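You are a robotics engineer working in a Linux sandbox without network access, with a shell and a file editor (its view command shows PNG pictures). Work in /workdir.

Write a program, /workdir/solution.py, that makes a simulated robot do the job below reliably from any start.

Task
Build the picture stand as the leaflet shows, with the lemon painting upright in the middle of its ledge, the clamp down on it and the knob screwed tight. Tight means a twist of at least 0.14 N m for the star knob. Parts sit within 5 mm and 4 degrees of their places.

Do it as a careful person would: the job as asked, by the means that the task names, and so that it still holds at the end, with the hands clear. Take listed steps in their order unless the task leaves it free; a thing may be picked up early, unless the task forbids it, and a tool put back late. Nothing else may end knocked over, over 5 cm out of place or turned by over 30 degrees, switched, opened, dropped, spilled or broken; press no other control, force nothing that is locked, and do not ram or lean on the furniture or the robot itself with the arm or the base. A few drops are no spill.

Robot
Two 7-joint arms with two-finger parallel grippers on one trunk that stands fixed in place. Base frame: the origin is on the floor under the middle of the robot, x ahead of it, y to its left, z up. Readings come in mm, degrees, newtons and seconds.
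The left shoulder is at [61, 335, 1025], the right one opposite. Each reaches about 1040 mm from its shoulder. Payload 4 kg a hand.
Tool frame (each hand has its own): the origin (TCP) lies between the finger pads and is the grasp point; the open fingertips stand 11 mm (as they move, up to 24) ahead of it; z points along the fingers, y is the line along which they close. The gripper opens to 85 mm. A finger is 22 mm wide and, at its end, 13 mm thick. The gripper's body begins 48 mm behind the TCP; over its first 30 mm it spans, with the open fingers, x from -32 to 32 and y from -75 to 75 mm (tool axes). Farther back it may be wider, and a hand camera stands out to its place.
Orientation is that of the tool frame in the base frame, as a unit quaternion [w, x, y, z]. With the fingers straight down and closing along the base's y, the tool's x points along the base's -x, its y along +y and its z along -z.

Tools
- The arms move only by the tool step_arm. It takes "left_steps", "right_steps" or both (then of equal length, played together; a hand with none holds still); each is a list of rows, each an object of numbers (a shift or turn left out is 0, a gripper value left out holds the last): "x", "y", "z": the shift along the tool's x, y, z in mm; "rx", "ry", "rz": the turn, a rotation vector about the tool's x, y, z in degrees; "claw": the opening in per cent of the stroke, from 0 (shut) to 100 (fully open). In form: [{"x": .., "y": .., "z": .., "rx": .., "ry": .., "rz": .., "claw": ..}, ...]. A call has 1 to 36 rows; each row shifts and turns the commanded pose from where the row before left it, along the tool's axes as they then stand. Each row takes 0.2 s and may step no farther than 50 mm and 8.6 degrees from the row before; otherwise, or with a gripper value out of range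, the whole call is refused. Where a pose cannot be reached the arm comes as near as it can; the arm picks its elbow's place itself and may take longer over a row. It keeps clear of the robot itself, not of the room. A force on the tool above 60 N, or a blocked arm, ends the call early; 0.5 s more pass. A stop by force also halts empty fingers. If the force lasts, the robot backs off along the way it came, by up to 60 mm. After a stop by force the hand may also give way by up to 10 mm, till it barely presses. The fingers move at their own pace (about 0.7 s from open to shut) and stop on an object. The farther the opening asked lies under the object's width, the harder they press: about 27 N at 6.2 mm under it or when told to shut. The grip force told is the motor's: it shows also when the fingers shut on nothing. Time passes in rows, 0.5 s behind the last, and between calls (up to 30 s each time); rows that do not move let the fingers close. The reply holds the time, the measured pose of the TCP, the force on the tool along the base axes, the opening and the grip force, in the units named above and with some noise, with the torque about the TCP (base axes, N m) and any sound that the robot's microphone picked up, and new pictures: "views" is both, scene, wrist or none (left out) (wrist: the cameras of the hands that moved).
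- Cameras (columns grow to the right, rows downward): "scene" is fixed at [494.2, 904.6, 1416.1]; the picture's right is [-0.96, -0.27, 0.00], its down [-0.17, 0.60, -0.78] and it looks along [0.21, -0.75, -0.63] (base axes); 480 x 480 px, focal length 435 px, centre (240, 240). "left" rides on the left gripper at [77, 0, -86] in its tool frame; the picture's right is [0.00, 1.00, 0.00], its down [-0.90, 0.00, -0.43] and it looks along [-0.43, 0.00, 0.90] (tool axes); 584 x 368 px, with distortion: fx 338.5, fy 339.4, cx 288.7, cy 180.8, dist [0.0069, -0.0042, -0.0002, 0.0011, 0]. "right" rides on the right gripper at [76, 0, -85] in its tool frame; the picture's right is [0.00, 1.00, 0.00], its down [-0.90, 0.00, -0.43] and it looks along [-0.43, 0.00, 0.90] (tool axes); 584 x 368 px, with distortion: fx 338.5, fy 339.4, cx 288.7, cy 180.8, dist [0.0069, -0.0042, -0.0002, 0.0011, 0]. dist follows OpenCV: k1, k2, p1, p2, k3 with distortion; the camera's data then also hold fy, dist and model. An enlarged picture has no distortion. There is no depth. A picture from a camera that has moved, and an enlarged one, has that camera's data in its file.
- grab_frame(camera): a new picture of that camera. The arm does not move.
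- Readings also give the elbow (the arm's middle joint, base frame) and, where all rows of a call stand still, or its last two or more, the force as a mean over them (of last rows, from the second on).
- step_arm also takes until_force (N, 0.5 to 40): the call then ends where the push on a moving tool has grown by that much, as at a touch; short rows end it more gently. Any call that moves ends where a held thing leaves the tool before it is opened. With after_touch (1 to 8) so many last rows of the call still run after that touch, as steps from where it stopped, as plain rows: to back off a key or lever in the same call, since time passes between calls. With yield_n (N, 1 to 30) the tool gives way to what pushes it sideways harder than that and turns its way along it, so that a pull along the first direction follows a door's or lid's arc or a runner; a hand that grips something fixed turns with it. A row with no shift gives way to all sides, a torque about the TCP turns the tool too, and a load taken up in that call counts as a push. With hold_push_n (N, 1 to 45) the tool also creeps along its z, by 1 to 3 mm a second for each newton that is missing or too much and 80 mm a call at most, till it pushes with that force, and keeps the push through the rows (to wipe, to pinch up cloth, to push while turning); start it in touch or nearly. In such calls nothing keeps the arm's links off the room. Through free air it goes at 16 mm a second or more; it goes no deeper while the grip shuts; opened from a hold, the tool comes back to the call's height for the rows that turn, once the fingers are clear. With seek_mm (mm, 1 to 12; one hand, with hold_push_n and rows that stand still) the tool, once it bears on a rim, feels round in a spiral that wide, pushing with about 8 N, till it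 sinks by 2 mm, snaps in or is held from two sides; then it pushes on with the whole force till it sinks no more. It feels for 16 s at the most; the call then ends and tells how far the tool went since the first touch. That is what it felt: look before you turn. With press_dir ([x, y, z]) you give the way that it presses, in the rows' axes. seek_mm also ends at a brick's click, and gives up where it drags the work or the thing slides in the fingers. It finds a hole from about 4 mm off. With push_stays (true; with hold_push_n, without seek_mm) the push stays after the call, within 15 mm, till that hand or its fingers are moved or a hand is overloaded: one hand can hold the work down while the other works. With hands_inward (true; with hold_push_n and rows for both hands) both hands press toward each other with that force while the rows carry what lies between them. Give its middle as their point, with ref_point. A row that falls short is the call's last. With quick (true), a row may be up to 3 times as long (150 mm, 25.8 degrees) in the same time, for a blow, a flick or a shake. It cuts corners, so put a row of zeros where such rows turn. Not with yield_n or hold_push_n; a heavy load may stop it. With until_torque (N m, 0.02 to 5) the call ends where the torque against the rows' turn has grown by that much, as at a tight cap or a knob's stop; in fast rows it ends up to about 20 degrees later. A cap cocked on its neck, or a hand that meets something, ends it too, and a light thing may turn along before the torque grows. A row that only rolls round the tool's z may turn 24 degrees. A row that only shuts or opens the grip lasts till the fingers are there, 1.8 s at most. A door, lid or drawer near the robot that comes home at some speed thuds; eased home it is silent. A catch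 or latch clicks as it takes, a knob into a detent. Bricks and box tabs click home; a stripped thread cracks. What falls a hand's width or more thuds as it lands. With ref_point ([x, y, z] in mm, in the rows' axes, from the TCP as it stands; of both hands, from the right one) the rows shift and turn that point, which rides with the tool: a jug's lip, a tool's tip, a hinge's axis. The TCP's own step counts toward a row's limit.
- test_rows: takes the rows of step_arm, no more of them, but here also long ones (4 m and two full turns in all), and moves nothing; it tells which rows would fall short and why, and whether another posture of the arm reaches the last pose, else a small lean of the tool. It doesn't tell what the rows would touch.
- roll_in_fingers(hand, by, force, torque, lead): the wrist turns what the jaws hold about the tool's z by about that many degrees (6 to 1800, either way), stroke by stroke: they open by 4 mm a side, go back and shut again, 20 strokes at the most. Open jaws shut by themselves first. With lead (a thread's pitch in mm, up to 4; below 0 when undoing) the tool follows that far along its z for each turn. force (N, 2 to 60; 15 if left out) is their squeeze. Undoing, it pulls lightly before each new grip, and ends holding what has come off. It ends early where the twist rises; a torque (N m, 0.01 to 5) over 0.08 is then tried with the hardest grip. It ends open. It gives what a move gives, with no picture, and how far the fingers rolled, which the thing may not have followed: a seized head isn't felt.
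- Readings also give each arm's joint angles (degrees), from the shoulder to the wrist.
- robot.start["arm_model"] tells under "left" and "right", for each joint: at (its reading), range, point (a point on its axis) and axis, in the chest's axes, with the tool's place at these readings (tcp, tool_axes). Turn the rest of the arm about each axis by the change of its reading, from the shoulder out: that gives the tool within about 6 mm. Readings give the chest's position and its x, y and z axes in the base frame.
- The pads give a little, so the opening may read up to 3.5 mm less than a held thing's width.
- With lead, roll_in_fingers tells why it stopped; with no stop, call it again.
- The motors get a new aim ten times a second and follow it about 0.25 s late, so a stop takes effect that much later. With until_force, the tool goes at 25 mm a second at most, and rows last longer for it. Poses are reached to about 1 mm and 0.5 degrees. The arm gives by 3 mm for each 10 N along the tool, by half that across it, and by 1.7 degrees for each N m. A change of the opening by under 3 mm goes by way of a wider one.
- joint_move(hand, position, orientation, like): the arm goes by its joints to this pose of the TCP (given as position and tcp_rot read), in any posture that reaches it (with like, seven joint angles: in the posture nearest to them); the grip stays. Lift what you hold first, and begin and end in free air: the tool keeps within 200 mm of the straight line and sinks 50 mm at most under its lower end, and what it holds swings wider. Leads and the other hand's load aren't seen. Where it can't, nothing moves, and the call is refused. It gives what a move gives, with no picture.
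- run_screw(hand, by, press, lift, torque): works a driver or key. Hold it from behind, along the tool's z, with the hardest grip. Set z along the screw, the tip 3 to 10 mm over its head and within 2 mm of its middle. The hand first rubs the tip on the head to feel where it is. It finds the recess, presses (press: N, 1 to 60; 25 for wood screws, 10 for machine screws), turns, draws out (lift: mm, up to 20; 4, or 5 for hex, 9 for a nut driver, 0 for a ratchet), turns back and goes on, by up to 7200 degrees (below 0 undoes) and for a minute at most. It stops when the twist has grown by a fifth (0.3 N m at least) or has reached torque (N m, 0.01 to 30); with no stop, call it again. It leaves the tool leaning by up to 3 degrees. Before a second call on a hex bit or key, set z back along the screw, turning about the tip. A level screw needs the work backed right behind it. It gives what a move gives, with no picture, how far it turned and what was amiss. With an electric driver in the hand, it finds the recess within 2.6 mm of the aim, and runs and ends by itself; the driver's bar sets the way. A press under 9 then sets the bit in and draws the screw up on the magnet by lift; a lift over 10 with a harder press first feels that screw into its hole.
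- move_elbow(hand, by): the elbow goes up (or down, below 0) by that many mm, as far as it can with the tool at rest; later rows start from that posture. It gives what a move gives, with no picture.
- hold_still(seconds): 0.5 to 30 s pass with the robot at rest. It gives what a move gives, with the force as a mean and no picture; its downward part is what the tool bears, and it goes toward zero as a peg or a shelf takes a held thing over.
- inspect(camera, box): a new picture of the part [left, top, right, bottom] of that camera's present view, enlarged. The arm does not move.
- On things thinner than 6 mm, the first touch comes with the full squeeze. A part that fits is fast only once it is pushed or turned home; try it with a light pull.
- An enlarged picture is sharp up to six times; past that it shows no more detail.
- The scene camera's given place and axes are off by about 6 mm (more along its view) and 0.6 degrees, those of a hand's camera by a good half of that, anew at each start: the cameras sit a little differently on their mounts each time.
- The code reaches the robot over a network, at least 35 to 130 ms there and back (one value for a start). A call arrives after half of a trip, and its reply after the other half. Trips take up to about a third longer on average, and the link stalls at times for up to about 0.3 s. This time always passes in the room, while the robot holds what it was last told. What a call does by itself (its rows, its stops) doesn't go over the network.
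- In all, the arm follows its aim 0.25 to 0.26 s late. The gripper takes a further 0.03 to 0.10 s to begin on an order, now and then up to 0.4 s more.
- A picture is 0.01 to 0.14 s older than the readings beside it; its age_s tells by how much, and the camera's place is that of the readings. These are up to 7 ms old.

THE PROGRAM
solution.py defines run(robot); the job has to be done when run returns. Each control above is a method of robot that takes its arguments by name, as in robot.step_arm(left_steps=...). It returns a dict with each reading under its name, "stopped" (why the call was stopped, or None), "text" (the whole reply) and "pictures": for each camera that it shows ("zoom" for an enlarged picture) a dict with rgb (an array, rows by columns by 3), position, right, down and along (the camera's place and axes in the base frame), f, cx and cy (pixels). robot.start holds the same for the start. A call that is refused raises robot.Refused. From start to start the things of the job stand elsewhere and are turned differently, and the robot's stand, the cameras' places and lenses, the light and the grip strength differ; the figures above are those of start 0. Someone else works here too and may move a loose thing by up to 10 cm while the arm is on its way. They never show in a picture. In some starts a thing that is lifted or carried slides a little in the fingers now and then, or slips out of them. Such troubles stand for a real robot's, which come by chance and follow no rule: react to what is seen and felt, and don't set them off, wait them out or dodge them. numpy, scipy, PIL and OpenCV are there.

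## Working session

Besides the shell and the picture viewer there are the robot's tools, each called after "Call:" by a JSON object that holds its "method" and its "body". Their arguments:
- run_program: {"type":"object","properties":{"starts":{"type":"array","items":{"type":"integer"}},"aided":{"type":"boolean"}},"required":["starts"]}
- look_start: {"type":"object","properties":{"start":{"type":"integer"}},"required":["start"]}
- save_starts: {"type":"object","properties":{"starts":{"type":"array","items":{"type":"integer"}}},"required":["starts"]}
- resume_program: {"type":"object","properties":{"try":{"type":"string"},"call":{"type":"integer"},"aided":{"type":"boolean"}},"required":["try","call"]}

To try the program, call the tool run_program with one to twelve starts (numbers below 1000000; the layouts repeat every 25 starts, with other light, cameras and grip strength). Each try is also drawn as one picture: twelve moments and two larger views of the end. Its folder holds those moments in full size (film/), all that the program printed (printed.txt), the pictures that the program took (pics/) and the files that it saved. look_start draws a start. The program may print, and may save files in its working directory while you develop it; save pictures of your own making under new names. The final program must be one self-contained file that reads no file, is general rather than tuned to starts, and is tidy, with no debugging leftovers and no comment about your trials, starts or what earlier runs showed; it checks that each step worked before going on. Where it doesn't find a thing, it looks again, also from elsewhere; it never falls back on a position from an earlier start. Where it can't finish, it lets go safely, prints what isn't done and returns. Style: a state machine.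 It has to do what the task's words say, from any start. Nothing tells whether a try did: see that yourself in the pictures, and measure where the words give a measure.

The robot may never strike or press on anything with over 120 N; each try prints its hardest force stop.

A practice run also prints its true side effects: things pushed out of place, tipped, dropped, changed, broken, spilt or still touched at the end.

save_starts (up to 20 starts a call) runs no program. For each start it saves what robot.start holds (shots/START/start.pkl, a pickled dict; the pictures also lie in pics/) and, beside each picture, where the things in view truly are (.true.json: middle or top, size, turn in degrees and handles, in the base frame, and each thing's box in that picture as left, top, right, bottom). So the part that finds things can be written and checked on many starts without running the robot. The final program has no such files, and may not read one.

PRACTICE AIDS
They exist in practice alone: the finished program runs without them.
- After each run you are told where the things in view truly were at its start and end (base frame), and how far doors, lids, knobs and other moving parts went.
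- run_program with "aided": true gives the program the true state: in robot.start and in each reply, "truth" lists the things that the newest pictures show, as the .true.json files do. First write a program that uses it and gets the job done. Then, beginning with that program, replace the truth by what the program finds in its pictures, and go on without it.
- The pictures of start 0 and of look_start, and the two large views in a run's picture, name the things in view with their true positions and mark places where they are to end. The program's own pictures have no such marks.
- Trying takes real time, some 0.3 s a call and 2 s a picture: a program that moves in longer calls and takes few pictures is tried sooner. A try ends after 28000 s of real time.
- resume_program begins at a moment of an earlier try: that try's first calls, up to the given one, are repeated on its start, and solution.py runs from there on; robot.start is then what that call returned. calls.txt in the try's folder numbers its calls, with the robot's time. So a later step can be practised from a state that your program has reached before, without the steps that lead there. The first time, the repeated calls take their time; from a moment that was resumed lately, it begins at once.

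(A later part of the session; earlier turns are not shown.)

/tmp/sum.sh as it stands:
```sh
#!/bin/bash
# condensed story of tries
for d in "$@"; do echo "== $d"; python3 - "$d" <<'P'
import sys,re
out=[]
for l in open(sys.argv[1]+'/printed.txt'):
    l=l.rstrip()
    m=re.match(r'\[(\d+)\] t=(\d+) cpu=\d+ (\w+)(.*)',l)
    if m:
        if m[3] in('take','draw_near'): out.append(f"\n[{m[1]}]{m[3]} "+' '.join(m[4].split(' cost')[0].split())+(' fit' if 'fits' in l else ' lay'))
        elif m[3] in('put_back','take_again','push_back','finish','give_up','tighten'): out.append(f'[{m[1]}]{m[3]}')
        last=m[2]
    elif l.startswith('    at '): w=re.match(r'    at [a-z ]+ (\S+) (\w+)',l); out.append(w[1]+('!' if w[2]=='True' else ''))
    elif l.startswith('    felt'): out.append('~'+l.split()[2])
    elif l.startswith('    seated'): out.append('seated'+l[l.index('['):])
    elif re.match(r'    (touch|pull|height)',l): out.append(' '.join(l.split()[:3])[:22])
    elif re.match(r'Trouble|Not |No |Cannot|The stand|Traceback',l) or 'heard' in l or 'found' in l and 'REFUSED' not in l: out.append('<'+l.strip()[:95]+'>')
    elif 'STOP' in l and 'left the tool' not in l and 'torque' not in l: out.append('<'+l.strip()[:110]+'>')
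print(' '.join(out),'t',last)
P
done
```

```bash
cd /workdir; cat dev/n_hands.py
```

```text
# ------------------------------------------------------------ handling parts

NUDGES = ((0.0, 0.0), (0.0, 0.0), (0.0, -0.9), (0.0, 0.9), (0.9, 0.0), (-0.9, 0.0))
LIGHT_PUSH = 2.5
ON_THE_MAST = ("ledge", "rail", "clamp")
TENON_TOP = 18.0
ROLLING_HAND = Boxes.of([(-60, 60, -60, 60, -160, -100)], 45.0)
THREAD = 10.3
TORQUE = 0.35
FINGERS_OFF_CLAMP = 27.5


class Hands:
    """Takes parts, lays them down and fits them."""

    def __init__(self, cell, eyes):
        self.cell, self.eyes, self.parts = cell, eyes, cell.parts

    def make_way(self, arm, track):
        """Parks the other arm if it stands near the track."""
        other, sweep = self.cell.rig.other(arm), swept(arm, track)
        if gap(other.boxes().at(np.eye(4)[None]), sweep, 60.0)[0] < 60.0:
            self.cell.park(other, sweep)

    def check_grip(self, plan):
        if not plan.width - 4.5 < plan.arm.opening < plan.width + 4.5:
            raise BadHold(f"the fingers stand at {plan.arm.opening:.0f} mm on the {plan.part.name}")

    def approach(self, plan):
        """Brings the open fingers round the part; returns the rest of the tool's path."""
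        arm, part, planned = plan.arm, plan.part, plan.part.pose
        self.make_way(arm, plan.take_track)
        self.cell.travel(arm, plan.take_track[0])
        arm.grip(plan.opening)
        arm.way_out = [arm.pose]
        for k in (1, 2):
            self.still_there(part, arm)
            path = part.pose @ inv(planned) @ plan.take_path
            if arm.line(path[k], pace=4.0, rest=2, until_force=6.0):
                self.cell.lose(part)
                raise Trouble(f"the fingers met something on their way to the {part.name}")
        self.still_there(part, arm)
        path = part.pose @ inv(planned) @ plan.take_path[2:]
        if difference(arm.pose, path[0])[0] > 0.8:
            arm.line(path[0], pace=2.0, until_force=6.0)
        return path[1:]

    def still_there(self, part, arm):
        if not self.eyes.confirm(part, [self.cell.picture(arm)]):
            self.cell.lose(part)
            raise Trouble(f"the {part.name} is no longer where it was")

    def grasp(self, plan):
        """Closes the fingers on the part; returns the rest of the tool's path."""
        arm, part = plan.arm, plan.part
        path = self.approach(plan)
        arm.grip(0.0)
        self.check_grip(plan)
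        arm.load, part.hold, part.stuck = part, inv(plan.grasp), False
        return path

    def take(self, plan):
        arm, path = plan.arm, self.grasp(plan)
        arm.way_out = list(path)
        if arm.line(path[0], pace=4.0, until_force=16.0) or arm.line(path[1], pace=8.0):
            raise Trouble(f"the {plan.part.name} did not come up")
        arm.way_out = []
        self.check_grip(plan)

    def draw_near(self, plan):
        """Slides the painting in its rest to where it can be lifted out upright."""
        arm, painting, rest = plan.arm, plan.part, self.parts["rest"]
        planned = painting.pose
        path = self.approach(plan)
        goal, self.cell.touched = stood_up(painting.pose @ inv(planned) @ plan.way[-1]), rest_under(painting.pose)

        def go(poses, opening):
            stopped = arm.line(*poses, pace=3.0, until_force=10.0)
            arm.way_out = [arm.pose @ shift(z=-55.0)]
            if stopped:
                self.cell.lose(painting)
                raise Trouble("the painting's rest does not slide")
            arm.grip(opening)

        go(path[:1], plan.width + 26.0)
        go(path[1:2], plan.width + 13.0)
        go(path[2:3], 0.0)
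        self.check_grip(plan)
        go(raised(path[3:8], 0.7), plan.width + 13.0)
        go(path[8:9], plan.width + 26.0)
        go(path[9:10], plan.opening)
        arm.line(*path[10:], pace=4.0, until_force=8.0)
        arm.way_out, painting.pose, rest.pose = [], goal, rest_under(goal)
        self.still_there(painting, arm)
        self.cell.note_rest(rest_under(painting.pose))

    def rake(self, plan):
        """Draws the part nearer with the fingertips; it then has to be found anew."""
        arm, part = plan.arm, plan.part
        path = self.approach(plan)
        stopped = arm.line(*path[:-2], pace=3.0, until_force=10.0)
        part.pose = moved(part.pose, (arm.pose - path[0])[:3, 3])
        self.cell.lose(part, upset=part.name != "base")
        clear = moved(arm.pose, 5.0 * unit((path[0] - path[-3])[:3, 3]))
        arm.way_out = [clear @ shift(z=-60.0)]
        if arm.line(clear, *arm.way_out, pace=4.0, until_force=8.0) or stopped:
            raise Trouble(f"the {part.name} does not slide freely")
        arm.way_out = []

    def push_back(self, plan):
        """Pushes the empty rest toward its place and looks where it has got to."""
        arm, rest, path = plan.arm, plan.part, plan.take_path
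        self.make_way(arm, plan.take_track)
        self.cell.travel(arm, plan.take_track[0])
        arm.grip(0.0)
        stopped = arm.line(path[2], pace=4.0, until_force=5.0) or arm.line(*path[3:-2], pace=2.5, until_force=8.0)
        arm.line(arm.pose @ shift(z=-60.0), pace=8.0)
        arm.grip(60.0)
        pictures, step = [self.cell.picture(arm)], inv(rest.pose) @ plan.way[-1]
        guesses = [rest.pose @ shift(y=a * step[1, 3]) @ turn(EZ, b * heading(step))
                   for a, b in itertools.product((0.0, 0.4, 0.7, 1.0, 1.3), (0.0, 0.5, 0.8, 1.1, 1.4, 1.7))]
        body = max((refit(rest, T, pictures, self.cell.things(rest), 9.0) for T in guesses),
                   key=lambda body: body.support + body.weakest)
        dev_confirm(self.eyes, rest, body, pictures)  # DEV
        self.cell.touched = rest.pose
        self.cell.note_rest(body.pose if borne_out(body) else plan.way[-1])
        if stopped:
            raise Trouble("the painting's rest cannot be pushed back")

    def let_go(self, plan):
        """Opens the fingers and draws them back."""
        arm, part = plan.arm, plan.part
        part.pose, part.hold, arm.load = arm.pose @ part.hold, None, None
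        arm.way_out = [arm.pose @ shift(z=-60.0)]
        arm.grip(plan.width + SLACK)
        if arm.line(arm.pose @ shift(z=-25.0), pace=4.0, until_force=6.0) or arm.line(*arm.way_out, pace=10.0):
            raise Trouble(f"the fingers caught on something when leaving the {part.name}")
        arm.way_out = []

    def back_out(self, plan):
        """After a trouble: notes a part that has left the fingers, and takes the hand into free air."""
        arm, part = plan.arm, plan.part
        arm.wait(1.0)
        if arm.load and arm.opening < plan.width - 4.5:
            part.pose, arm.load = arm.pose @ part.hold, None
            self.cell.lose(part, upset=True)
            arm.way_out = [arm.pose @ shift(z=-60.0)] if arm.way_out else []
        if arm.way_out and not arm.load and arm.opening < plan.opening - 3.0:
            arm.grip(plan.opening)
        way, arm.way_out, arm.aim = arm.way_out, [], arm.pose
        if way:
            arm.line(*way, pace=4.0, until_force=15.0)

    def sights(self, plan):
        """The points that the other hand's camera should have in view while the part is put in place."""
        part = plan.part
        if not plan.fits:
            return np.concatenate([part.shape.boxes.at(T).corners() for T in (plan.way[0], plan.way[-1])])
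        sides = np.array(list(itertools.product((-1, 1), (-1, 1), (0, 1)))) * (32.0, 22.0, 25.0)
        return np.concatenate([apply(self.aim_of(part, h), sides) for h in (2.0, part.entry + 8.0)]
                              + [self.joint_points(part, part.entry / 2)])

    def sweep(self, plan):
        """The room that the arm takes up while it puts the part in place."""
        groups = [swept(plan.arm, plan.put_track, plan.width + SLACK)]
        if plan.fits and plan.part.name == "knob":
            groups.append(ROLLING_HAND.at(plan.way[-1] @ plan.grasp))
        return Boxes.join(groups)

    def watch_over(self, plan):
        """Takes the other hand's camera to where it sees the part being put in place; tells whether it could."""
        across = (plan.way[-1] @ plan.grasp)[:3, 1]
        if plan.fits and plan.part.name == "knob":
            across = self.parts["base"].pose[:3, 0]
        return self.eyes.watch(self.cell.rig.other(plan.arm), self.sights(plan),
                               lambda direction: 1.0 - abs(direction @ across), self.sweep(plan))

    def bring(self, plan):
        """Brings the held part to the start of its way, with the other hand's camera watching."""
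        arm, eye = plan.arm, self.cell.rig.other(plan.arm)
        watching = self.watch_over(plan) and eye.pose[:3, 3].tolist()
        if not watching:
            self.make_way(arm, plan.put_track)
        elif plan.fits:
            self.eyes.measure([self.cell.picture(eye)])
        self.cell.travel(arm, plan.put_track[0])
        self.check_grip(plan)
        if not watching or np.linalg.norm(eye.pose[:3, 3] - watching) > 20.0:
            self.watch_over(plan)

    def set_down(self, plan):
        arm, part, place = plan.arm, plan.part, plan.way[-1]
        part.hold = self.eyes.rough_hold(arm, arm.pose, [self.cell.picture(a) for a in self.cell.arms])
        self.check_slide(plan)
        tool, arm.way_out = place @ inv(part.hold), [arm.pose]
        arm.settle(raised(tool, LIFT - 5.0))
        stopped = arm.line(raised(tool, 6.0), pace=4.0, until_force=5.0)
        if stopped or not arm.line(raised(tool, -5.0), pace=1.0, until_force=3.0):
            raise Trouble(f"the {part.name} did not come down on the table")
        self.check_grip(plan)
        self.let_go(plan)
        part.pose = place
        if not self.eyes.confirm(part, [self.cell.picture(a) for a in self.cell.arms]):
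            self.cell.lose(part, upset=True)

    def set_in_block(self, plan):
        """Stands the knob in the hole of its block."""
        arm, knob, block, eye = plan.arm, plan.part, self.parts["block"], self.cell.rig.other(plan.arm)

        def tool_at(*place):
            aim = block.pose @ IN_BLOCK @ shift(*place)
            return aim @ turn(EZ, heading(inv(aim) @ arm.pose @ knob.hold)) @ inv(knob.hold)

        def look():
            points = apply(block.pose, list(itertools.product((-35.0, 35.0), (-35.0, 35.0), (0.0, 70.0))))
            pictures = [self.cell.picture(arm), self.cell.picture(eye), self.cell.picture(eye, points)]
            self.eyes.measure(pictures, arm, holder=block)

        look()
        arm.way_out = [arm.pose]
        for x, y in NUDGES:
            arm.settle(tool_at(0.0, 0.0, STUD + 8.0))
            look()
            arm.settle(tool_at(x, y, STUD + 3.0))
            arm.line(tool_at(x, y, 0.5), pace=0.5, until_force=2.5)
            self.check_grip(plan)
            height = (inv(block.pose @ IN_BLOCK) @ arm.pose @ knob.hold)[2, 3]
            print("    in block", round(height, 1), arm.force)  # DEV
            if height < 5.0:
                self.let_go(plan)
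                return self.eyes.place(knob, knob.pose)
        raise Trouble("the knob does not go into its block")

    def put_back(self, plan):
        """Lowers the part, however it sits in the fingers, where it was taken from."""
        arm = plan.arm
        self.make_way(arm, plan.take_track)
        self.cell.travel(arm, plan.take_track[-1])
        arm.way_out = [arm.pose]
        arm.line(raised(arm.pose, -LIFT - 12.0), pace=2.0, until_force=4.0)
        self.let_go(plan)
        self.cell.lose(plan.part, upset=True)

    def check_slide(self, plan):
        distance, angle = difference(inv(plan.part.hold), plan.grasp)
        if distance > 9.0 or angle > 7.0:
            raise Trouble(f"the {plan.part.name} has slid in the fingers")

    def aim_of(self, part, height):
        """The pose that the part should have at a height over its seat, on the stand as last measured."""
        beam, parts = self.parts["base"].pose @ BEAM, self.parts
        if part.name == "knob":
            return parts["clamp"].pose @ INSERT @ shift(z=height)
        if part.name == "painting":
            ledge = frame(parts["ledge"].pose[:3, 3], beam[:3, :3])
            yaw = heading(inv(beam) @ parts["ledge"].pose)
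            return ledge @ turn(EZ, yaw) @ part.seat @ shift(0.0, -np.interp(height, (12, 30), (0.4, 4.0)), height)
        if part.name not in ON_THE_MAST:
            return beam @ part.seat @ shift(z=height)
        mast = parts["mast"].pose @ shift(z=MORTISE)
        mast = mast @ turn(EZ, -heading(inv(beam) @ mast))
        if part.name == "ledge":
            mast = between(beam, mast, np.interp(height, (170.0, 230.0), (0.0, 1.0)))
        aim = mast @ part.seat @ shift(z=height)
        if part.name == "rail" and height < 40.0:
            right, left = (apply(inv(aim) @ parts[name].pose, 181.0 * EZ) for name in ("right post", "left post"))
            yaw = np.degrees(np.arctan2(*(right - left)[1::-1]))
            aim = aim @ shift(*(right + left)[:2] / 2) @ turn(EZ, yaw)
        return aim

    def joint_points(self, part, height):
        """Points round the joint that the part meets next, when it is at that height."""
        wide = part.name == "painting" or (part.name in ("ledge", "rail") and height < part.entry)
        x = 112.0 if wide else 34.0
        return apply(self.aim_of(part, height), list(itertools.product((-x, x), (-22.0, 22.0), (-35.0, 30.0))))

    def height_of(self, arm):
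        part = arm.load
        return (inv(self.aim_of(part, 0.0)) @ arm.pose @ part.hold)[2, 3]

    def look_at_joint(self, plan, twice=False):
        """Measures the stand and the held part; twice, the other hand also looks from a second side."""
        arm, eye = plan.arm, self.cell.rig.other(plan.arm)
        points = self.joint_points(plan.part, self.height_of(arm))
        pictures = [self.cell.picture(arm), self.cell.picture(eye), self.cell.picture(eye, points)]
        first = unit(points.mean(0) - pictures[1].pose[:3, 3])
        if twice and self.eyes.watch(eye, points, lambda d: (d @ first) ** 2, self.sweep(plan)):
            pictures += [self.cell.picture(eye), self.cell.picture(eye, points)]
        self.eyes.measure(pictures, arm)

    def relabel(self, plan):
        """Names the held part's sides so that it ends at its seat, not at a twin of it."""
        part, tool = plan.part, plan.way[-1] @ plan.grasp
        seat = self.parts["base"].pose @ BEAM @ part.seat
        twin = min(part.twins, key=lambda twin: difference(tool @ part.hold @ twin, seat)[1])
        part.hold, plan.grasp, plan.way = part.hold @ twin, inv(twin) @ plan.grasp, [T @ twin for T in plan.way]

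    def tool_at(self, arm, height, x=0.0, y=0.0, yaw=0.0):
        """The tool pose that has the held part at a height over its seat, and a little off if so asked."""
        return self.aim_of(arm.load, height) @ shift(x, y) @ turn(EZ, yaw) @ inv(arm.load.hold)

    def lower(self, plan, height, pace, force):
        """Lowers the held part along its way; tells whether it got to that height unhindered."""
        arm, start = plan.arm, self.height_of(plan.arm)
        goals = [self.tool_at(arm, h) for h in np.linspace(start, height, int(abs(start - height) / 20.0) + 3)[1:]]
        stopped = arm.line(*goals, pace=pace, until_force=force)
        arm.take_up(self.aim_of(plan.part, 0.0)[:3, 2])
        self.check_grip(plan)
        print("    at", plan.part.name, round(self.height_of(arm), 1), bool(stopped), arm.force)  # DEV
        return not stopped

    def feel_in(self, plan, mouth):
        """Circles wider and wider under a light push till the part sinks past the mouth; tells whether it did."""
        arm, angles = plan.arm, np.linspace(0.0, 2.0 * np.pi, 13)
        down = -arm.pose[:3, :3].T @ self.aim_of(plan.part, 0.0)[:3, 2]
        for radius in (0.8, 1.3, 1.8, 2.3, 2.8):
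            height = self.height_of(arm)
            circle = [self.tool_at(arm, height, radius * np.cos(a), radius * np.sin(a), 0.3 * radius * np.sin(2.0 * a))
                      for a in angles + 4.0 * radius]
            arm.line(*circle, self.tool_at(arm, height), hold_push_n=LIGHT_PUSH, press_dir=down.tolist())
            self.check_grip(plan)
            print("    felt", radius, round(self.height_of(arm), 1), arm.force)  # DEV
            if self.height_of(arm) < mouth - 5.0:
                return True
        return False

    def pass_mouth(self, plan, mouth):
        """Takes the part from over the mouth of a joint into it, looking anew whenever it is held up."""
        arm, close_fit = plan.arm, mouth < 30.0 and plan.part.name != "painting"
        for attempt in range(4):
            arm.settle(self.tool_at(arm, mouth + 8.0))
            self.look_at_joint(plan, twice=close_fit or attempt > 0)
            self.check_slide(plan)
            arm.settle(self.tool_at(arm, mouth + 3.5))
            if self.lower(plan, mouth - (7.0 if close_fit else 20.0), 0.5 if close_fit else 1.0, 3.5):
                return
            if self.feel_in(plan, mouth if close_fit else mouth - 13.0):
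                return
            up = self.aim_of(plan.part, 0.0)[:3, 2]
            arm.line(moved(arm.pose, (mouth + 8.0 - self.height_of(arm)) * up), pace=2.0)
        raise Trouble(f"the {plan.part.name} does not go in")

    def insert(self, plan):
        """Lowers the held part through each of its joints to its seat."""
        arm, part = plan.arm, plan.part
        self.relabel(plan)
        self.look_at_joint(plan)
        self.check_slide(plan)
        arm.way_out = [self.tool_at(arm, part.entry + 9.0), self.tool_at(arm, part.entry + 32.0)]
        for mouth in [part.entry] + [TENON_TOP] * (part.name == "rail"):
            if self.height_of(arm) > mouth - 5.0:
                if mouth < part.entry:
                    self.slide_to(plan, mouth + 8.0)
                self.pass_mouth(plan, mouth)
        self.slide_to(plan, 0.0)

    def slide_to(self, plan, height):
        """Slides the part on down to a height; where it binds, it is lined up anew."""
        arm = plan.arm
        for attempt in range(5):
            free = self.height_of(arm) < height + 8.0 or self.lower(plan, height + 4.0, 2.0, 6.0)
            if free or self.height_of(arm) < height + 9.0:
                self.lower(plan, height if height else -2.5, 0.7, 5.0)
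            felt = self.height_of(arm) - height
            if height and felt < 3.0:
                return
            self.look_at_joint(plan)
            seen = self.height_of(arm) - height
            if min(seen, (felt + seen) / 2) < 2.0 + 0.6 * attempt:
                return
            self.check_slide(plan)
            arm.line(self.tool_at(arm, self.height_of(arm) + 2.0), pace=1.0, until_force=6.0)
        raise Trouble(f"the {plan.part.name} does not go home")

    def on_axis(self, arm, height, roll=0.0):
        """The tool pose that holds the knob in line with the insert, rolled on from how it is now."""
        aim = self.aim_of(arm.load, height)
        return aim @ turn(EZ, heading(inv(aim) @ arm.pose @ arm.load.hold) - roll) @ inv(arm.load.hold)

    def start_thread(self, plan):
        """Sets the knob's stud into the insert and turns it till the thread holds it against a light pull."""
        arm = plan.arm
        self.look_at_joint(plan)
        self.check_slide(plan)
        arm.way_out = [arm.pose]
        for x, y in NUDGES:
            arm.line(self.on_axis(arm, 14.0), pace=3.0, until_force=8.0)
            arm.line(*(self.on_axis(arm, 14.0, roll) for roll in np.linspace(0.0, -160.0 - arm.roll, 16)))
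            arm.way_out = [arm.pose]
            for height in (8.0, 3.0):
                arm.settle(self.on_axis(arm, height))
                self.look_at_joint(plan)
            nudge = self.aim_of(arm.load, 0.0)[:3, :3] @ (x, y, 0.0)
            arm.settle(moved(self.on_axis(arm, 2.5), nudge))
            stopped = arm.line(moved(self.on_axis(arm, -4.0), nudge), pace=0.4, until_force=2.5)
            self.check_grip(plan)
            print("    touch", bool(stopped), round(self.height_of(arm), 1), arm.force)  # DEV
            if stopped and self.height_of(arm) > -2.5:
                continue
            for _ in range(2):
                arm.line(*(self.on_axis(arm, self.height_of(arm), roll) for roll in np.linspace(0.0, 160.0, 28)[1:]),
                         hold_push_n=3.0)
            print("    turned", round(self.height_of(arm), 1), arm.force)  # DEV
            held = arm.line(arm.pose @ shift(z=-5.0), pace=0.4, until_force=4.5)
            self.look_at_joint(plan)
            print("    pull", bool(held), round(self.height_of(arm), 1), arm.force)  # DEV
            if self.height_of(arm) < -3.5:
                return
        raise Trouble("the knob's thread does not take")

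    def knob_height(self, arm):
        """Looks how far the stud's tip stands over the mouth of the insert."""
        knob, eye = self.parts["knob"], self.cell.rig.other(arm)
        points = self.joint_points(knob, 0.0)
        pictures = [self.cell.picture(arm), self.cell.picture(eye), self.cell.picture(eye, points)]
        poses = [self.aim_of(knob, height) @ turn(EZ, roll) for height in (-6.0, -9.5) for roll in (0, 15, 30, 45)]
        bodies = [Body(knob.shape, T, Freedom(T, (1.5, 1.5, 3.0, 0.5, 0.5, 10.0))) for T in poses]
        for body in bodies:
            fit_bodies([body], pictures, self.cell.things(knob), 4.0)
        knob.pose = max(bodies, key=lambda body: body.support + body.weakest).pose
        if not borne_out(self.eyes.measure(pictures)[knob]):
            self.cell.lose(knob, upset=True)
            raise Trouble("the knob is not to be seen in the clamp")
        return (inv(self.aim_of(knob, 0.0)) @ knob.pose)[2, 3]

    def leave_in_thread(self, plan):
        arm, knob = plan.arm, plan.part
        knob.pose, knob.hold, knob.fitted, arm.load = arm.pose @ knob.hold, None, True, None
        arm.way_out = [arm.pose @ shift(z=-60.0)]
        arm.grip(plan.width + SLACK)

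    def tighten(self, plan):
        """Rolls the knob on in the fingers till it bears on the mast with the torque asked."""
        arm, knob = plan.arm, plan.part
        if not arm.way_out:
            self.watch_over(plan)
            self.cell.travel(arm, plan.put_track[-1])
        self.knob_height(arm)
        for _ in range(8):
            axis = self.aim_of(knob, FINGERS_OFF_CLAMP + fingertip(plan.width))
            star = apply(inv(axis) @ knob.pose, STAR[1] * EZ)
            tool = tool_frame(apply(axis, star * (1, 1, 0)), -axis[:3, 2], arm.pose[:3, 1])
            arm.way_out = [tool @ shift(z=-60.0)]
            if arm.line(tool, pace=3.0, until_force=6.0):
                raise Trouble("the fingers met something on their way to the knob")
            stopped = arm.rig.call("roll_in_fingers", hand=arm.name, by=900.0, force=15.0, torque=TORQUE, lead=0.1)
            arm.aim, arm.way_out = arm.pose, [arm.pose @ shift(z=-60.0)]
            height = self.knob_height(arm)
            print("    height", round(height, 2), stopped)  # DEV
            if stopped and "torque" in stopped and height < 1.5 - THREAD:
                arm.line(*arm.way_out, pace=4.0, until_force=6.0)
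                arm.way_out = []
                return
        raise Trouble("the knob does not come tight")

    def check_seat(self, part):
        """Looks whether the part that was just let go sits at its place."""
        part.pose, part.fitted = settled(part, self.parts["base"].pose)[0], True
        body = self.eyes.measure([self.cell.picture(arm) for arm in self.cell.arms], fresh=[part])[part]
        print("    seated", part.name, np.round(difference(part.pose, self.parts["base"].pose @ BEAM @ part.seat), 1))  # DEV
        if not (borne_out(body) and self.eyes.in_place(part, part.pose)):
            self.cell.lose(part, upset=True)
            raise Trouble(f"the {part.name} is not seen at its place")
```

```bash
cd /workdir; cat dev/h_parts.py; cat dev/y_dev.py
```

```text
ORDER = ("mast", "right post", "left post", "ledge", "rail", "painting", "clamp", "knob")
BEAM = shift(0.0, -22.5, 46.0) @ turn(EX, -12.0)
MORTISE = 28.0
MAST_TOP = 290.0 - MORTISE
POST_SPACING = 90.0
INSERT = shift(0.0, -17.0, 36.0) @ turn(EX, 90.0)
STAR = (29.0, 42.7)
STUD = 12.5
KNOB_ON_ITS_SIDE = shift(0.0, -20.0, 2.65) @ turn(EX, -70.3)
IN_REST = shift(z=6.0)
IN_BLOCK = shift(z=19.0 - STUD)


def base_shape():
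    s = Shape()
    for k in (1, -1):
        s.block((k * 114.2, k * 135.8, -102.3, 102.3, 0, 38), 3.0)
    s.block((-117, 117, 62.3, 87.5, 9.5, 29), 3.0)
    s.block((-114, 114, -30, 22, -33.8, 0), T=BEAM)
    s.hole(0, 0, 14.0, 7.0, 1, BEAM)
    for k in (1, -1):
        s.hole(k * POST_SPACING, 0, 10.0, 8.0, 1, BEAM)
    return s.finish()


def mast_shape():
    s = Shape()
    s.block((-14, 14, -7, 7, 0, 273.5))
    s.taper([(273.5, 14, 7), (283.3, 12.3, 5.4), (290, 7.5, 3.5)])
    s.rows = s.rows[np.abs(s.rows[:, 2] - 272.5) > 0.01]
    return s.finish()


def post_shape():
    s = Shape()
    s.block((-10, 10, -8, 8, 0, 163))
    s.block((-6, 6, -5, 5, 163, 181))
    return s.finish()


def ledge_shape():
    s = Shape()
    s.block((-110, 110, -44, -9.2, 0, 13))
    s.block((-110, 110, -44, -35, 12.99, 21))
    s.block((-26, 26, -13.9, 16.7, 0, 36))
    s.hole(0, 36, 14.45, 7.4, 1)
    s.hole(0, 0, 14.45, 7.4, -1)
    return s.finish()


def rail_shape():
    s = Shape()
    s.block((-110, 110, -14, 14, 0, 18))
    for z, up in ((18, 1), (0, -1)):
        s.hole(0, z, 14.45, 7.45, up)
        for k in (1, -1):
            s.hole(k * POST_SPACING, z, 6.45, 5.4, up)
    return s.finish()


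def painting_shape():
    s = Shape()
    s.block((-100, 100, -8.6, 8.6, 0, 160), 0.6)
    return s.finish()


def clamp_shape():
    s = Shape()
    s.block((-25, 25, -16.5, 16.4, 0, 54))
    s.block((-25, 25, -42.4, -16.5, 0, 9))
    s.block((-25, 25, -42.4, -33.3, -8, 0))
    s.hole(0, 54, 14.5, 7.35, 1)
    s.hole(0, 0, 14.5, 7.35, -1)
    s.ring(INSERT, 5.4)
    s.ring(INSERT, 3.2, True)
    return s.finish()


def knob_shape():
    s = Shape()
    s.rod(3.0, 0, STUD)
    s.rod(7.0, STUD, STAR[0])
    s.ring(shift(z=STUD) @ turn(EX, 180), 7.0, rounding=0.45)
    a = np.radians(np.arange(12) * 30.0)
    star = np.tile([15.6, 12.1], 6)[:, None] * np.c_[np.cos(a), np.sin(a), 0 * a]
    s.outline(star + STAR[1] * EZ, EZ, 1.0)
    s.outline(star[::-1] + STAR[0] * EZ, -EZ, 1.0)
    for k in range(0, 12, 2):
        s.edge(star[k] + STAR[0] * EZ, star[k] + STAR[1] * EZ, unit(np.cross(star[k] - star[k - 1], EZ)),
               unit(np.cross(star[k + 1] - star[k], EZ)), 2.0)
    for k in range(3):
        s.block((-7, 7, -12, 12, *STAR), T=turn(EZ, 60 * k), edges=False)
    return s.finish()


def rest_shape():
    s = Shape()
    for k in (1, -1):
        s.block((-60, 60, k * 9.2, k * 35, 0, 22))
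    s.block((-60, 60, -9.2, 9.2, 0, 5.7), edges=False)
    return s.finish()


def block_shape():
    s = Shape()
    s.block((-30, 30, -30, 30, 0, 19))
    s.ring(shift(z=19), 3.6, True)
    s.finish()
    s.boxes = Boxes.of([(-30, 30, 3 * k, 30 * k, 0, 19) for k in (1, -1)])
    return s


class Grip:
    """Tool poses, in a part's frame, that close on two opposite faces of it; the span is one box or several."""

    def __init__(self, shape, span, axis, anchors, cost, T=np.eye(4),
                 depths=(1.0, 3.0, 5.0, 9.0, 14.0), angles=np.arange(0.0, 360.0, 15.0)):
        low, high = np.moveaxis(np.array(span, float).reshape(-1, 3, 2), 2, 0)
        self.width = high[0, axis] - low[0, axis]
        closing, tip = np.eye(3)[axis], fingertip(self.width)
        turns = np.array([tool_frame((0, 0, 0), rot(closing, a) @ np.roll(closing, 1), side * closing)
                          for a in angles for side in (1, -1)])
        t, a, d = (g.ravel() for g in np.meshgrid(range(len(turns)), range(len(anchors)), depths))
        poses = turns[t]
        poses[:, :3, 3] = np.array(anchors, float)[a] + poses[:, :3, 2] * (d - tip)[:, None]
        pad = np.array([(x, 0, tip - z, 1) for x in np.linspace(-9, 9, 5) for z in np.linspace(1.5, 34.5, 12)])
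        spots = (poses @ pad.T)[:, :3].transpose(0, 2, 1)[:, :, None]
        area = 13.2 * ((spots > low) & (spots < high)).all(3).any(2).sum(1)
        poses = T @ poses
        hand = Boxes.join([hand_boxes(self.width + 12.0), knuckle_boxes(self.width + 3.0)])
        room = np.minimum(*(gap(hand.at(poses @ shift(z=-back)), shape.boxes, 10.0) for back in (0.0, 20.0)))
        keep = (area > 110.0) & (room > 2.5)
        self.poses = poses[keep]
        self.cost = (50.0 * np.maximum(0.0, 1.0 - area / 330.0) + np.broadcast_to(cost, len(anchors))[a])[keep]


def stick_grips(shape, half_x, half_y, length, best):
    heights = np.r_[10.0, 20.0, 35.0, np.arange(55.0, length - 20.0, 15.0), length - 18.0, length - 8.0]
    span, anchors = (-half_x, half_x, -half_y, half_y, 0, length), heights[:, None] * EZ
    costs = 0.15 * np.abs(heights - best) + 30.0 * ((heights < 50.0) | (heights > length - 20.0))
    return [Grip(shape, span, axis, anchors, costs + 10.0 * axis, depths=(-3.0, -1.0, 1.0, 3.0, 5.0, 10.0))
            for axis in (0, 1)]


def base_grips(shape):
    places = np.arange(-80.0, 81.0, 20.0)
    return [Grip(shape, (-114, 114, -30, 22, -34, 0), 1, [(x, -4, -17) for x in places],
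                 0.4 * np.abs(places), BEAM, depths=(3.0, 7.0, 11.0))]


def ledge_grips(shape):
    places = np.array([-95.0, -75.0, -55.0, 55.0, 75.0, 95.0])
    sleeve = [(0, y, z) for y in (-6, 0, 6) for z in (18, 24, 29)]
    return [Grip(shape, (-26, 26, -13.9, 16.7, 0, 36), 0, sleeve, 0.0, depths=(3.0, 8.0, 13.0)),
            Grip(shape, (-110, 110, -44, -9.2, 0, 13), 1, [(x, -26.6, 6.5) for x in places], 0.3 * np.abs(places)),
            Grip(shape, (-110, 110, -44, -35, 0, 21), 2, [(x, -30, 10.5) for x in places], 0.4 * np.abs(places))]


def rail_grips(shape):
    places = np.arange(-90.0, 91.0, 15.0)
    return [Grip(shape, (-110, 110, -14, 14, 0, 18), axis, [(x, 0, 9) for x in places],
                 0.15 * np.abs(places), depths=(-6.0, -2.0, 1.0, 3.5, 6.0, 11.0)) for axis in (1, 2)]


def painting_grips(shape):
    rim = [(x, 0, z) for x in np.arange(-90.0, 91.0, 15.0) for z in (8, 152)]
    rim += [(x, 0, z) for x in (-92, 92) for z in np.arange(20.0, 141.0, 20.0)]
    return [Grip(shape, (-100, 100, -8.6, 8.6, 0, 160), 1, rim, [0.25 * abs(x) for x, _, _ in rim],
                 depths=(3.0, 7.0, 12.0))]


def clamp_grips(shape):
    span, depths = (-25, 25, -16.5, 16.4, 0, 54), (3.0, 8.0, 13.0)
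    side = [span, (-25, 25, -42.4, -16.5, 0, 9), (-25, 25, -42.4, -33.3, -8, 0)]
    anchors = [(0, 0, 18), (0, 0, 27), (0, 0, 36), (0, -9, 21), (0, -9, 13), (0, -15, 8)]
    return [Grip(shape, side, 0, anchors, (2.0, 0.0, 2.0, 6.0, 8.0, 12.0), depths=depths),
            Grip(shape, span, 1, [(x, 0, 34) for x in (-10, 0, 10)], 15.0, depths=depths),
            Grip(shape, span, 2, [(x, 0, 27) for x in (-10, 0, 10)], 15.0, depths=depths),
            Grip(shape, (-25, 25, -42.4, -33.3, -8, 9), 2, [(x, -37.8, 0.5) for x in (-10, 0, 10)], 35.0,
                 depths=depths)]


def knob_grips(shape):
    """Across two sides of the star, across two of its points, and across the neck."""
    kinds = (((-9, 9, -13.5, 13.5, *STAR), 36.0, 0.0, 0, (2.0, 6.0)),
             ((-13, 13, -15, 15, *STAR), 35.0, 20.0, 30, (0.0, 2.0, 5.0)),
             ((-9, 9, -7, 7, STUD, STAR[0]), 17.0, 20.0, 30, (0.0, 2.0, 5.0)))
    return [Grip(shape, span, 1, [height * EZ], cost, turn(EZ, a + roll), depths)
            for span, height, cost, roll, depths in kinds for a in (0, 60, 120)]


class Part:
    """A thing on the table: its model, its place in the stand and what is known of it.

    The seat is given in the beam's frame, and the entry is the lift above the seat at which the
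    part first meets the stand. Twins are the turns that leave it the same.
    """

    def __init__(self, name, shape, material, usual, grips=None, seat=None, entry=0.0, twins=()):
        self.name, self.shape, self.material, self.seat, self.entry = name, shape, material, seat, entry
        self.grips = grips(shape) if grips else []
        self.twins = self.lookalikes = [np.eye(4), *twins]
        self.rests = [moved(usual, -apply(usual, shape.middle) * (1, 1, 0))]
        self.rests += [T for T in shape.resting_poses(self.twins)
                       if all(T[2, :3] @ (usual @ twin)[2, :3] < 0.97 for twin in self.twins)]
        self.shunned = []
        self.pose = self.hold = self.last_seen = None
        self.fitted = self.stuck = self.upset = False

    def boxes(self):
        return self.shape.boxes.at(self.pose)

    def aversion(self, grasps):
        """The added cost of grasps that are much like one that led to a trouble."""
        offs = [inv(grasp) @ grasps for grasp in self.shunned]
        return sum(20.0 * ((np.linalg.norm(off[:, :3, 3], axis=1) < 4.0) & (off[:, 2, 2] > 0.99)) for off in offs)

    def lies_alike(self, a, b):
        """Whether the same side of it is up in both poses."""
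        return any(a[2, :3] @ (b @ twin)[2, :3] > 0.9 for twin in self.twins)


def in_its_rest(part, pose):
    return part.name == "painting" and pose[2, 2] > 0.99 and abs((pose @ inv(IN_REST))[2, 3] - TABLE_HEIGHT) < 3.0


def over_the_block(part, pose, block):
    """Whether it is the knob, upright with its stud at the hole of the block."""
    return (part.name == "knob" and pose[2, 2] > 0.95 and block.pose is not None
            and np.linalg.norm((pose - block.pose)[:2, 3]) < 15.0)


def stood_up(painting):
    """The upright pose of a painting that leans in the play of its rest."""
    return frame(apply(painting, 8.0 * EZ) - 8.0 * EZ, rot(EZ, heading(painting)))


def rest_under(painting):
    return stood_up(painting) @ inv(IN_REST)


def half_turns(height):
    return [turn(EZ, 180)] + [shift(z=height) @ turn(axis, 180) for axis in (EX, EY)]


def make_parts():
    upright, lying, clamp_seat = np.eye(4), turn(EX, -90), shift(z=173.0)
    parts = [Part("base", base_shape(), "beech", upright, base_grips),
             Part("mast", mast_shape(), "beech", shift(z=7) @ lying, lambda s: stick_grips(s, 14, 7, 273, 100),
                  shift(z=-MORTISE), MORTISE, [turn(EZ, 180)])]
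    parts += [Part(f"{side} post", post_shape(), "beech", shift(z=8) @ lying,
                   lambda s: stick_grips(s, 10, 8, 163, 85), shift(x, 0, -MORTISE), MORTISE, [turn(EZ, 180)])
              for side, x in (("right", POST_SPACING), ("left", -POST_SPACING))]
    parts += [Part("ledge", ledge_shape(), "beech", upright, ledge_grips, shift(), MAST_TOP),
              Part("rail", rail_shape(), "beech", upright, rail_grips, shift(z=163.0 - MORTISE), 127.0,
                   half_turns(18.0)),
              Part("painting", painting_shape(), "canvas", IN_REST, painting_grips, shift(0, -24.0, 13.0), 23.0),
              Part("clamp", clamp_shape(), "beech", shift(z=16.4) @ lying, clamp_grips, clamp_seat, MAST_TOP - 173.0),
              Part("knob", knob_shape(), "plastic", upright, knob_grips, clamp_seat @ INSERT, 0.0,
                   [turn(EZ, a) for a in range(60, 360, 60)]),
              Part("rest", rest_shape(), "walnut", upright, twins=[turn(EZ, 180)]),
              Part("block", block_shape(), "walnut", upright, twins=[turn(EZ, a) for a in (90, 180, 270)])]
    parts = {part.name: part for part in parts}
    parts["painting"].lookalikes = [np.eye(4)] + half_turns(160.0)
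    parts["knob"].rests[-1] = KNOB_ON_ITS_SIDE
    return parts




import pickle,time,os,copyreg
np.set_printoptions(precision=2,suppress=True,linewidth=190)
class Logged:
    """dev: counts calls and logs them"""
    def __init__(s,robot,n=0): s.r=robot; s.start=robot.start; s.Refused=robot.Refused; s.n=n; s.last=None; s.verbose=False; s.n0=n; s.t0=time.time()
    def __getattr__(s,m):
        def f(**k):
            if s.n>s.n0+1400 or time.time()-s.t0>3900: raise SystemExit('dev limit')
            try: out=getattr(s.r,m)(**k); s.n+=1
            except s.Refused as e: print(f'   [{s.n} {m}] REFUSED',e); raise
            if 't' in out: s.last=out
            if out.get('stopped') and 'as much as was asked' not in out['stopped']: print(f'   [{s.n} {m}] STOP',out['stopped'])
            for key in out:
                if 'sound' in key or 'heard' in key: print(f'   [{s.n}]',key,out[key])
            if s.verbose: print(out['text'])
            return out
        return f
StandMoved=Trouble
def as_module():
    import sys,types
    m=types.ModuleType(__name__); m.__dict__.update(globals()); sys.modules[__name__]=m
def dump(obj,rig,name):
    as_module()
    r=rig.robot; rig.robot=None; pics=rig.readings.pop('pictures',None)
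    pickle.dump((obj,r.n),open(f'{name}_{r.n}.pkl','wb')); rig.robot=r
def draw(pic,items,name):
    im=np.ascontiguousarray(cv2.resize(pic.rgb,None,fx=2,fy=2,interpolation=cv2.INTER_CUBIC))
    for shape,T,hid in items:
        pts=visible_edges(shape,T,pic,Boxes.join([pic.blockers,hid]))[0]
        for u,v in pic.project(apply(T,pts))[0]: cv2.circle(im,(int((u*2+.5)*4),int((v*2+.5)*4)),5,(0,255,0),-1,cv2.LINE_AA,2)
    cv2.imwrite(name+'.jpg',im[...,::-1])
def v6(T): return np.r_[T[:3,3],rotvec(T[:3,:3])]
DRAW=True
def dev_state(b,state):
    r=b.cell.rig.robot; p=b.plan
    print(f'[{r.n}] t={b.cell.rig.readings["t"]:.0f} cpu={time.process_time():.0f} {state.__name__}',*( [p.part.name,p.arm.name,f'cost {p.cost:.0f} w {p.width:.0f} grasp',p.grasp[:3,3].round(),p.grasp[:3,2].round(1),'fits' if p.fits else p.way[-1][:2,3].round()] if state.__name__ in('take','draw_near','rake') else []),flush=True)
    grips={n:q.grips for n,q in b.parts.items()}
    for q in b.parts.values(): q.grips=None
    dump((b,state.__name__),b.cell.rig,'s_'+state.__name__)
    for n,q in b.parts.items(): q.grips=grips[n]
def dev_measure(e,bodies,pictures,arm):
    base=list(bodies)[0]; beam=bodies[base].pose@BEAM; n=e.cell.rig.robot.n
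    out=[f'base {bodies[base].support:.2f} {(v6(inv(base.pose)@bodies[base].pose)[[0,1,5]]).round(1)}']
    for p,b in bodies.items():
        if p is base: continue
        if arm and p is arm.load: out.append(f'HELD {p.name} {b.seen:.0f} {b.support:.2f} {b.weakest:.2f} d{v6(inv(arm.pose)@b.pose@inv(p.hold)).round(1)} at{v6(inv(beam@p.seat)@b.pose).round(1)}')
        elif p is list(bodies)[-1-bool(arm)] or b.seen>25 and b.support<0.4: out.append(f'{p.name} {b.seen:.0f} {b.support:.2f} {b.weakest:.2f} {v6(inv(beam@p.seat)@b.pose).round(1)}')
    print(f'    [{n}]','; '.join(out).replace('  ',' '))
    if DRAW:
        for i,pic in enumerate(pictures):
            draw(pic,[(b.shape,b.pose,Boxes.join([c.shape.boxes.at(c.pose) for c in bodies.values() if c is not b])) for b in bodies.values()],f'm{n}_{i}')
def dev_confirm(e,part,body,pictures):
    n=e.cell.rig.robot.n
    if body.seen: print(f"    [{n}] confirm", part.name, round(body.seen), round(body.support, 2), round(body.weakest, 2), v6(inv(part.pose) @ body.pose).round(1) if part.pose is not None else v6(body.pose))
    if DRAW and not borne_out(body) and body.seen>25:
        for i,pic in enumerate(pictures): draw(pic,[(part.shape,body.pose,e.cell.things(part))],f'c{n}_{part.name.replace(" ","")}_{i}')
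def dev_trouble(t):
    if not isinstance(t,Trouble):
        import traceback; print(traceback.format_exc())
def dev_found(e,part,pose,pictures):
    n=e.cell.rig.robot.n
    if part.last_seen is not None or part.upset:
        print(f'    [{n}] found',part.name,apply(pose,part.shape.middle).round(),'up',pose[2,:3].round(2))
        if DRAW:
            for i,pic in enumerate(pictures[:3]): draw(pic,[(part.shape,pose,e.cell.things(part))],f'f{n}_{part.name.replace(" ","")}_{i}')
def load_state(path,robot=None):
    as_module()
    (b,name),n=pickle.load(open(path,'rb'))
    fresh=make_parts()
    for k,q in b.parts.items():
        for a in ('grips','shape','rests','twins','lookalikes','seat','entry'): setattr(q,a,getattr(fresh[k],a))
    for q in b.parts.values(): vars(q).setdefault('shunned',[])
    vars(b).setdefault('tight',False); vars(b).setdefault('moves',Counter()); vars(b.cell).setdefault('touched',None)
    if robot: b.cell.rig.robot=Logged(robot,n)
    return b,name
def run(robot):
    global PATIENCE
    PATIENCE=int(open('/workdir/dev/PATIENCE').read())
    if robot.start['t']>0:
        b,name=load_state(open('/workdir/dev/RESUME').read().strip(),robot); b.troubles=[t for t in b.troubles[-1:] if name=='recover']; b.cell.rig.readings.update(robot.start)
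    else: b,name=Builder(Logged(robot)),'survey'
    if os.path.exists('/workdir/dev/SCENE.py'):
        g=dict(globals(),b=b,name=name); exec(open('/workdir/dev/SCENE.py').read(),g); return
    b.work(getattr(b,name))
```

```bash
cd /workdir; export OPENBLAS_NUM_THREADS=1; /tmp/sum.sh runs/030_start13 runs/030_start15 | cut -c1-420; grep -n "^site" runs/030_start13/printed.txt | head -20
```

```text
== runs/030_start13

[32]take base left lay 
[61]take mast left fit 26.6! ~15.0 4.3 0.5 seated[0.6 0.9] 
[109]take right post left fit 21.4 4.5 -0.4! seated[0.5 0.5] 
[158]take left post left fit 20.9 4.8 0.2! seated[0.4 0.6] 
[209]take ledge right fit <[229] heard thud> <Trouble: test drop> <[249] found ledge [ 778. -104.  762.] up [ 0.14  0.09 -0.99]> 
[249]take ledge left lay 
[284]take ledge left lay 
[314]take ledge left lay 
[352]take ledge right fit 242.8 4.1 0.4! seated[1.1 0.2] 
[397]take rail left lay <Trouble: the fingers stand at 0 mm on the rail> <Trouble: the right arm was stopped on its way: stopped (left hand): the held thing left the too> <[422] found rail [694. 438. 749.] up [-0. -0.  1.]> 
[422]take rail left lay 
[451]take rail right fit <Trouble: the right arm was stopped on its way: stopped (right hand): the held thing left the to> <[478] found rail [609. 310. 749.] up [-0. -0.  1.]> 
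[478]take rail right fit 106.6 28.3 26.0 12.4 5.1 1.1! seated[2.9 0.5] <No way to go on with the painting> [533]give_up <Not done: fitting the painting, fitting the clamp, fitting the knob, tightening the knob> t 1181
== runs/030_start15

[33]take mast left fit 25.5! ~16.5 3.7 2.6! 1.3! seated[4. 1.] 
[85]take right post left fit <Trouble: the right post did not come up> <[112] found right post [642. 285. 748.] up [-0. -1.  0.]> <[144] found clamp [900.  48. 769.] up [-0. -1.  0.]> 
[144]take right post left fit 21.1 3.3 0.3! seated[1.3 1.1] 
[189]take left post left fit <Trouble: the left post did not come up> <[218] found left post [778. 377. 748.] up [ 0. -1.  0.]> 
[218]take left post left fit <Trouble: the left post did not come up> <[241] found left post [779. 377. 748.] up [ 0. -1.  0.]> 
[241]take left post left fit <Trouble: test drop> <[277] found left post [789. 119. 767.] up [ 0.96  0.08 -0.25]> 
[277]take left post left lay 
[307]take left post left fit 20.4 4.3 0.1! seated[2.4 0.6] 
[353]take ledge right lay 
[388]take ledge right fit <[408] heard thud> <Trouble: test drop> <[429] found ledge [866. -18. 756.] up [ 0.    0.45 -0.9 ]> <[429] found clamp [927.  64. 769.] up [-0. -1.  0.]> 
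[429]take ledge right lay 
[459]take ledge right lay 
[487]take ledge left lay 
[522]take ledge left fit 242.3 1.6 0.1 seated[0.8 0.3] 
[568]take rail left fit <Trouble: the rail did not come up> <[594] found rail [727. 471. 749.] up [-0.  0.  1.]> 
[594]take rail left fit <[610] heard thud> <Trouble: the left arm was stopped on its way: stopped (left hand): the held thing left the tool> <[621] found rail [733. 251. 754.] up [-0.  1. -0.]> 
[621]take rail left fit 107.2 32.7 25.6 10.1 3.9 0.1 seated[2.9 0.4] 
[677]draw_near painting right lay 
[700]take painting right fit 3.5 0.3 seated[1.4 1.3] <No way to go on with the clamp> [738]give_up <Not done: fitting the clamp, fitting the knob, tightening the knob> t 1539
16:site [630. -49.] -90 1005 []
17:site [624. -49.] -90 1005 []
18:site [625. -61.] -83 2935 []
19:site [645. -57.] -87 998 []
20:site [624. -53.] -97 993 []
```

```bash
cd /workdir; grep -n -B8 "did not come up" runs/030_start15/printed.txt | cut -c1-220 | head -60
```

```text
39-    [85] base 0.81 [0.2 0.1 0. ]; mast 713 0.55 0.46 [ 0.2 -0.6 -3.9 -0.9 -0.5 0.1]
40-    seated mast [4. 1.]
41-[85] t=177 cpu=101 choose_move
42-[85] t=177 cpu=102 take right post left cost 26 w 20 grasp [  0. -19.  85.] [0. 1. 0.] fits
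43-    [91] confirm right post 377 0.65 0.41 [ 0.   0.  -0.5  0.  -0.   0. ]
44-    [93] confirm right post 377 0.65 0.59 [-0.3  0.  -0.   0.  -0.   0. ]
45-    [95] confirm right post 291 0.64 0.57 [ 0.3  0.   0.  -0.  -0.   0. ]
46-   [99 step_arm] STOP stopped in row 3 (left hand): the held thing left the tool; the commanded pose is now the measured one
47:Trouble: the right post did not come up
--
81-    [189] base 0.73 [0.2 0.4 0.1]; right post 716 0.53 0.51 [ 0.7 -1.1 -0.2 -1.1 -0.1 -0. ]
82-    seated right post [1.3 1.1]
83-[189] t=370 cpu=127 choose_move
84-[189] t=370 cpu=128 take left post left cost 45 w 20 grasp [  0. -20.  65.] [0.  1.  0.3] fits
85-    [198] confirm left post 328 0.72 0.71 [-0.   0.   0.9  0.  -0.1  0. ]
86-    [200] confirm left post 331 0.75 0.74 [-0.2  0.  -0.   0.   0.1 -0. ]
87-    [202] confirm left post 256 0.66 0.66 [-0.1  0.   0.  -0.  -0.  -0. ]
88-   [205 step_arm] STOP stopped in row 9 (left hand): the held thing left the tool; the commanded pose is now the measured one
89:Trouble: the left post did not come up
--
95-    left post [0.64, 0.77, 0.5, 0.59]
96-    [218] found left post [778. 377. 748.] up [ 0. -1.  0.]
97-[218] t=427 cpu=134 choose_move
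98-[218] t=427 cpu=134 take left post left cost 49 w 20 grasp [  0. -20.  80.] [0.  1.  0.3] fits
99-    [221] confirm left post 384 0.69 0.61 [-0.3  0.  -0.   0.   0.1  0. ]
100-    [223] confirm left post 352 0.69 0.65 [-0.   0.  -0.1  0.  -0.1  0. ]
101-    [225] confirm left post 276 0.64 0.64 [-0.1  0.  -0.2 -0.   0.1  0. ]
102-   [228 step_arm] STOP stopped in row 9 (left hand): the held thing left the tool; the commanded pose is now the measured one
103:Trouble: the left post did not come up
--
231-    [568] base 0.69 [-0.2 0.2 -0. ]; ledge 1899 0.58 0.54 [ 0.6 0.5 0.1 -0.1 0.  0.3]
232-    seated ledge [0.8 0.3]
233-[568] t=1216 cpu=377 choose_move
234-[568] t=1216 cpu=377 take rail left cost 87 w 28 grasp [-55.   0.  24.] [ 0.9  0.  -0.5] fits
235-    [574] confirm rail 662 0.79 0.79 [ 1.3  0.5 -0.  -0.  -0.   0.7]
236-    [576] confirm rail 641 0.74 0.7 [-0.  -0.1 -0.  -0.  -0.   0. ]
237-    [578] confirm rail 515 0.75 0.73 [ 0.4 -0.2 -0.  -0.  -0.  -0. ]
238-   [581 step_arm] STOP stopped in row 9 (left hand): the held thing left the tool; the commanded pose is now the measured one
239:Trouble: the rail did not come up
```

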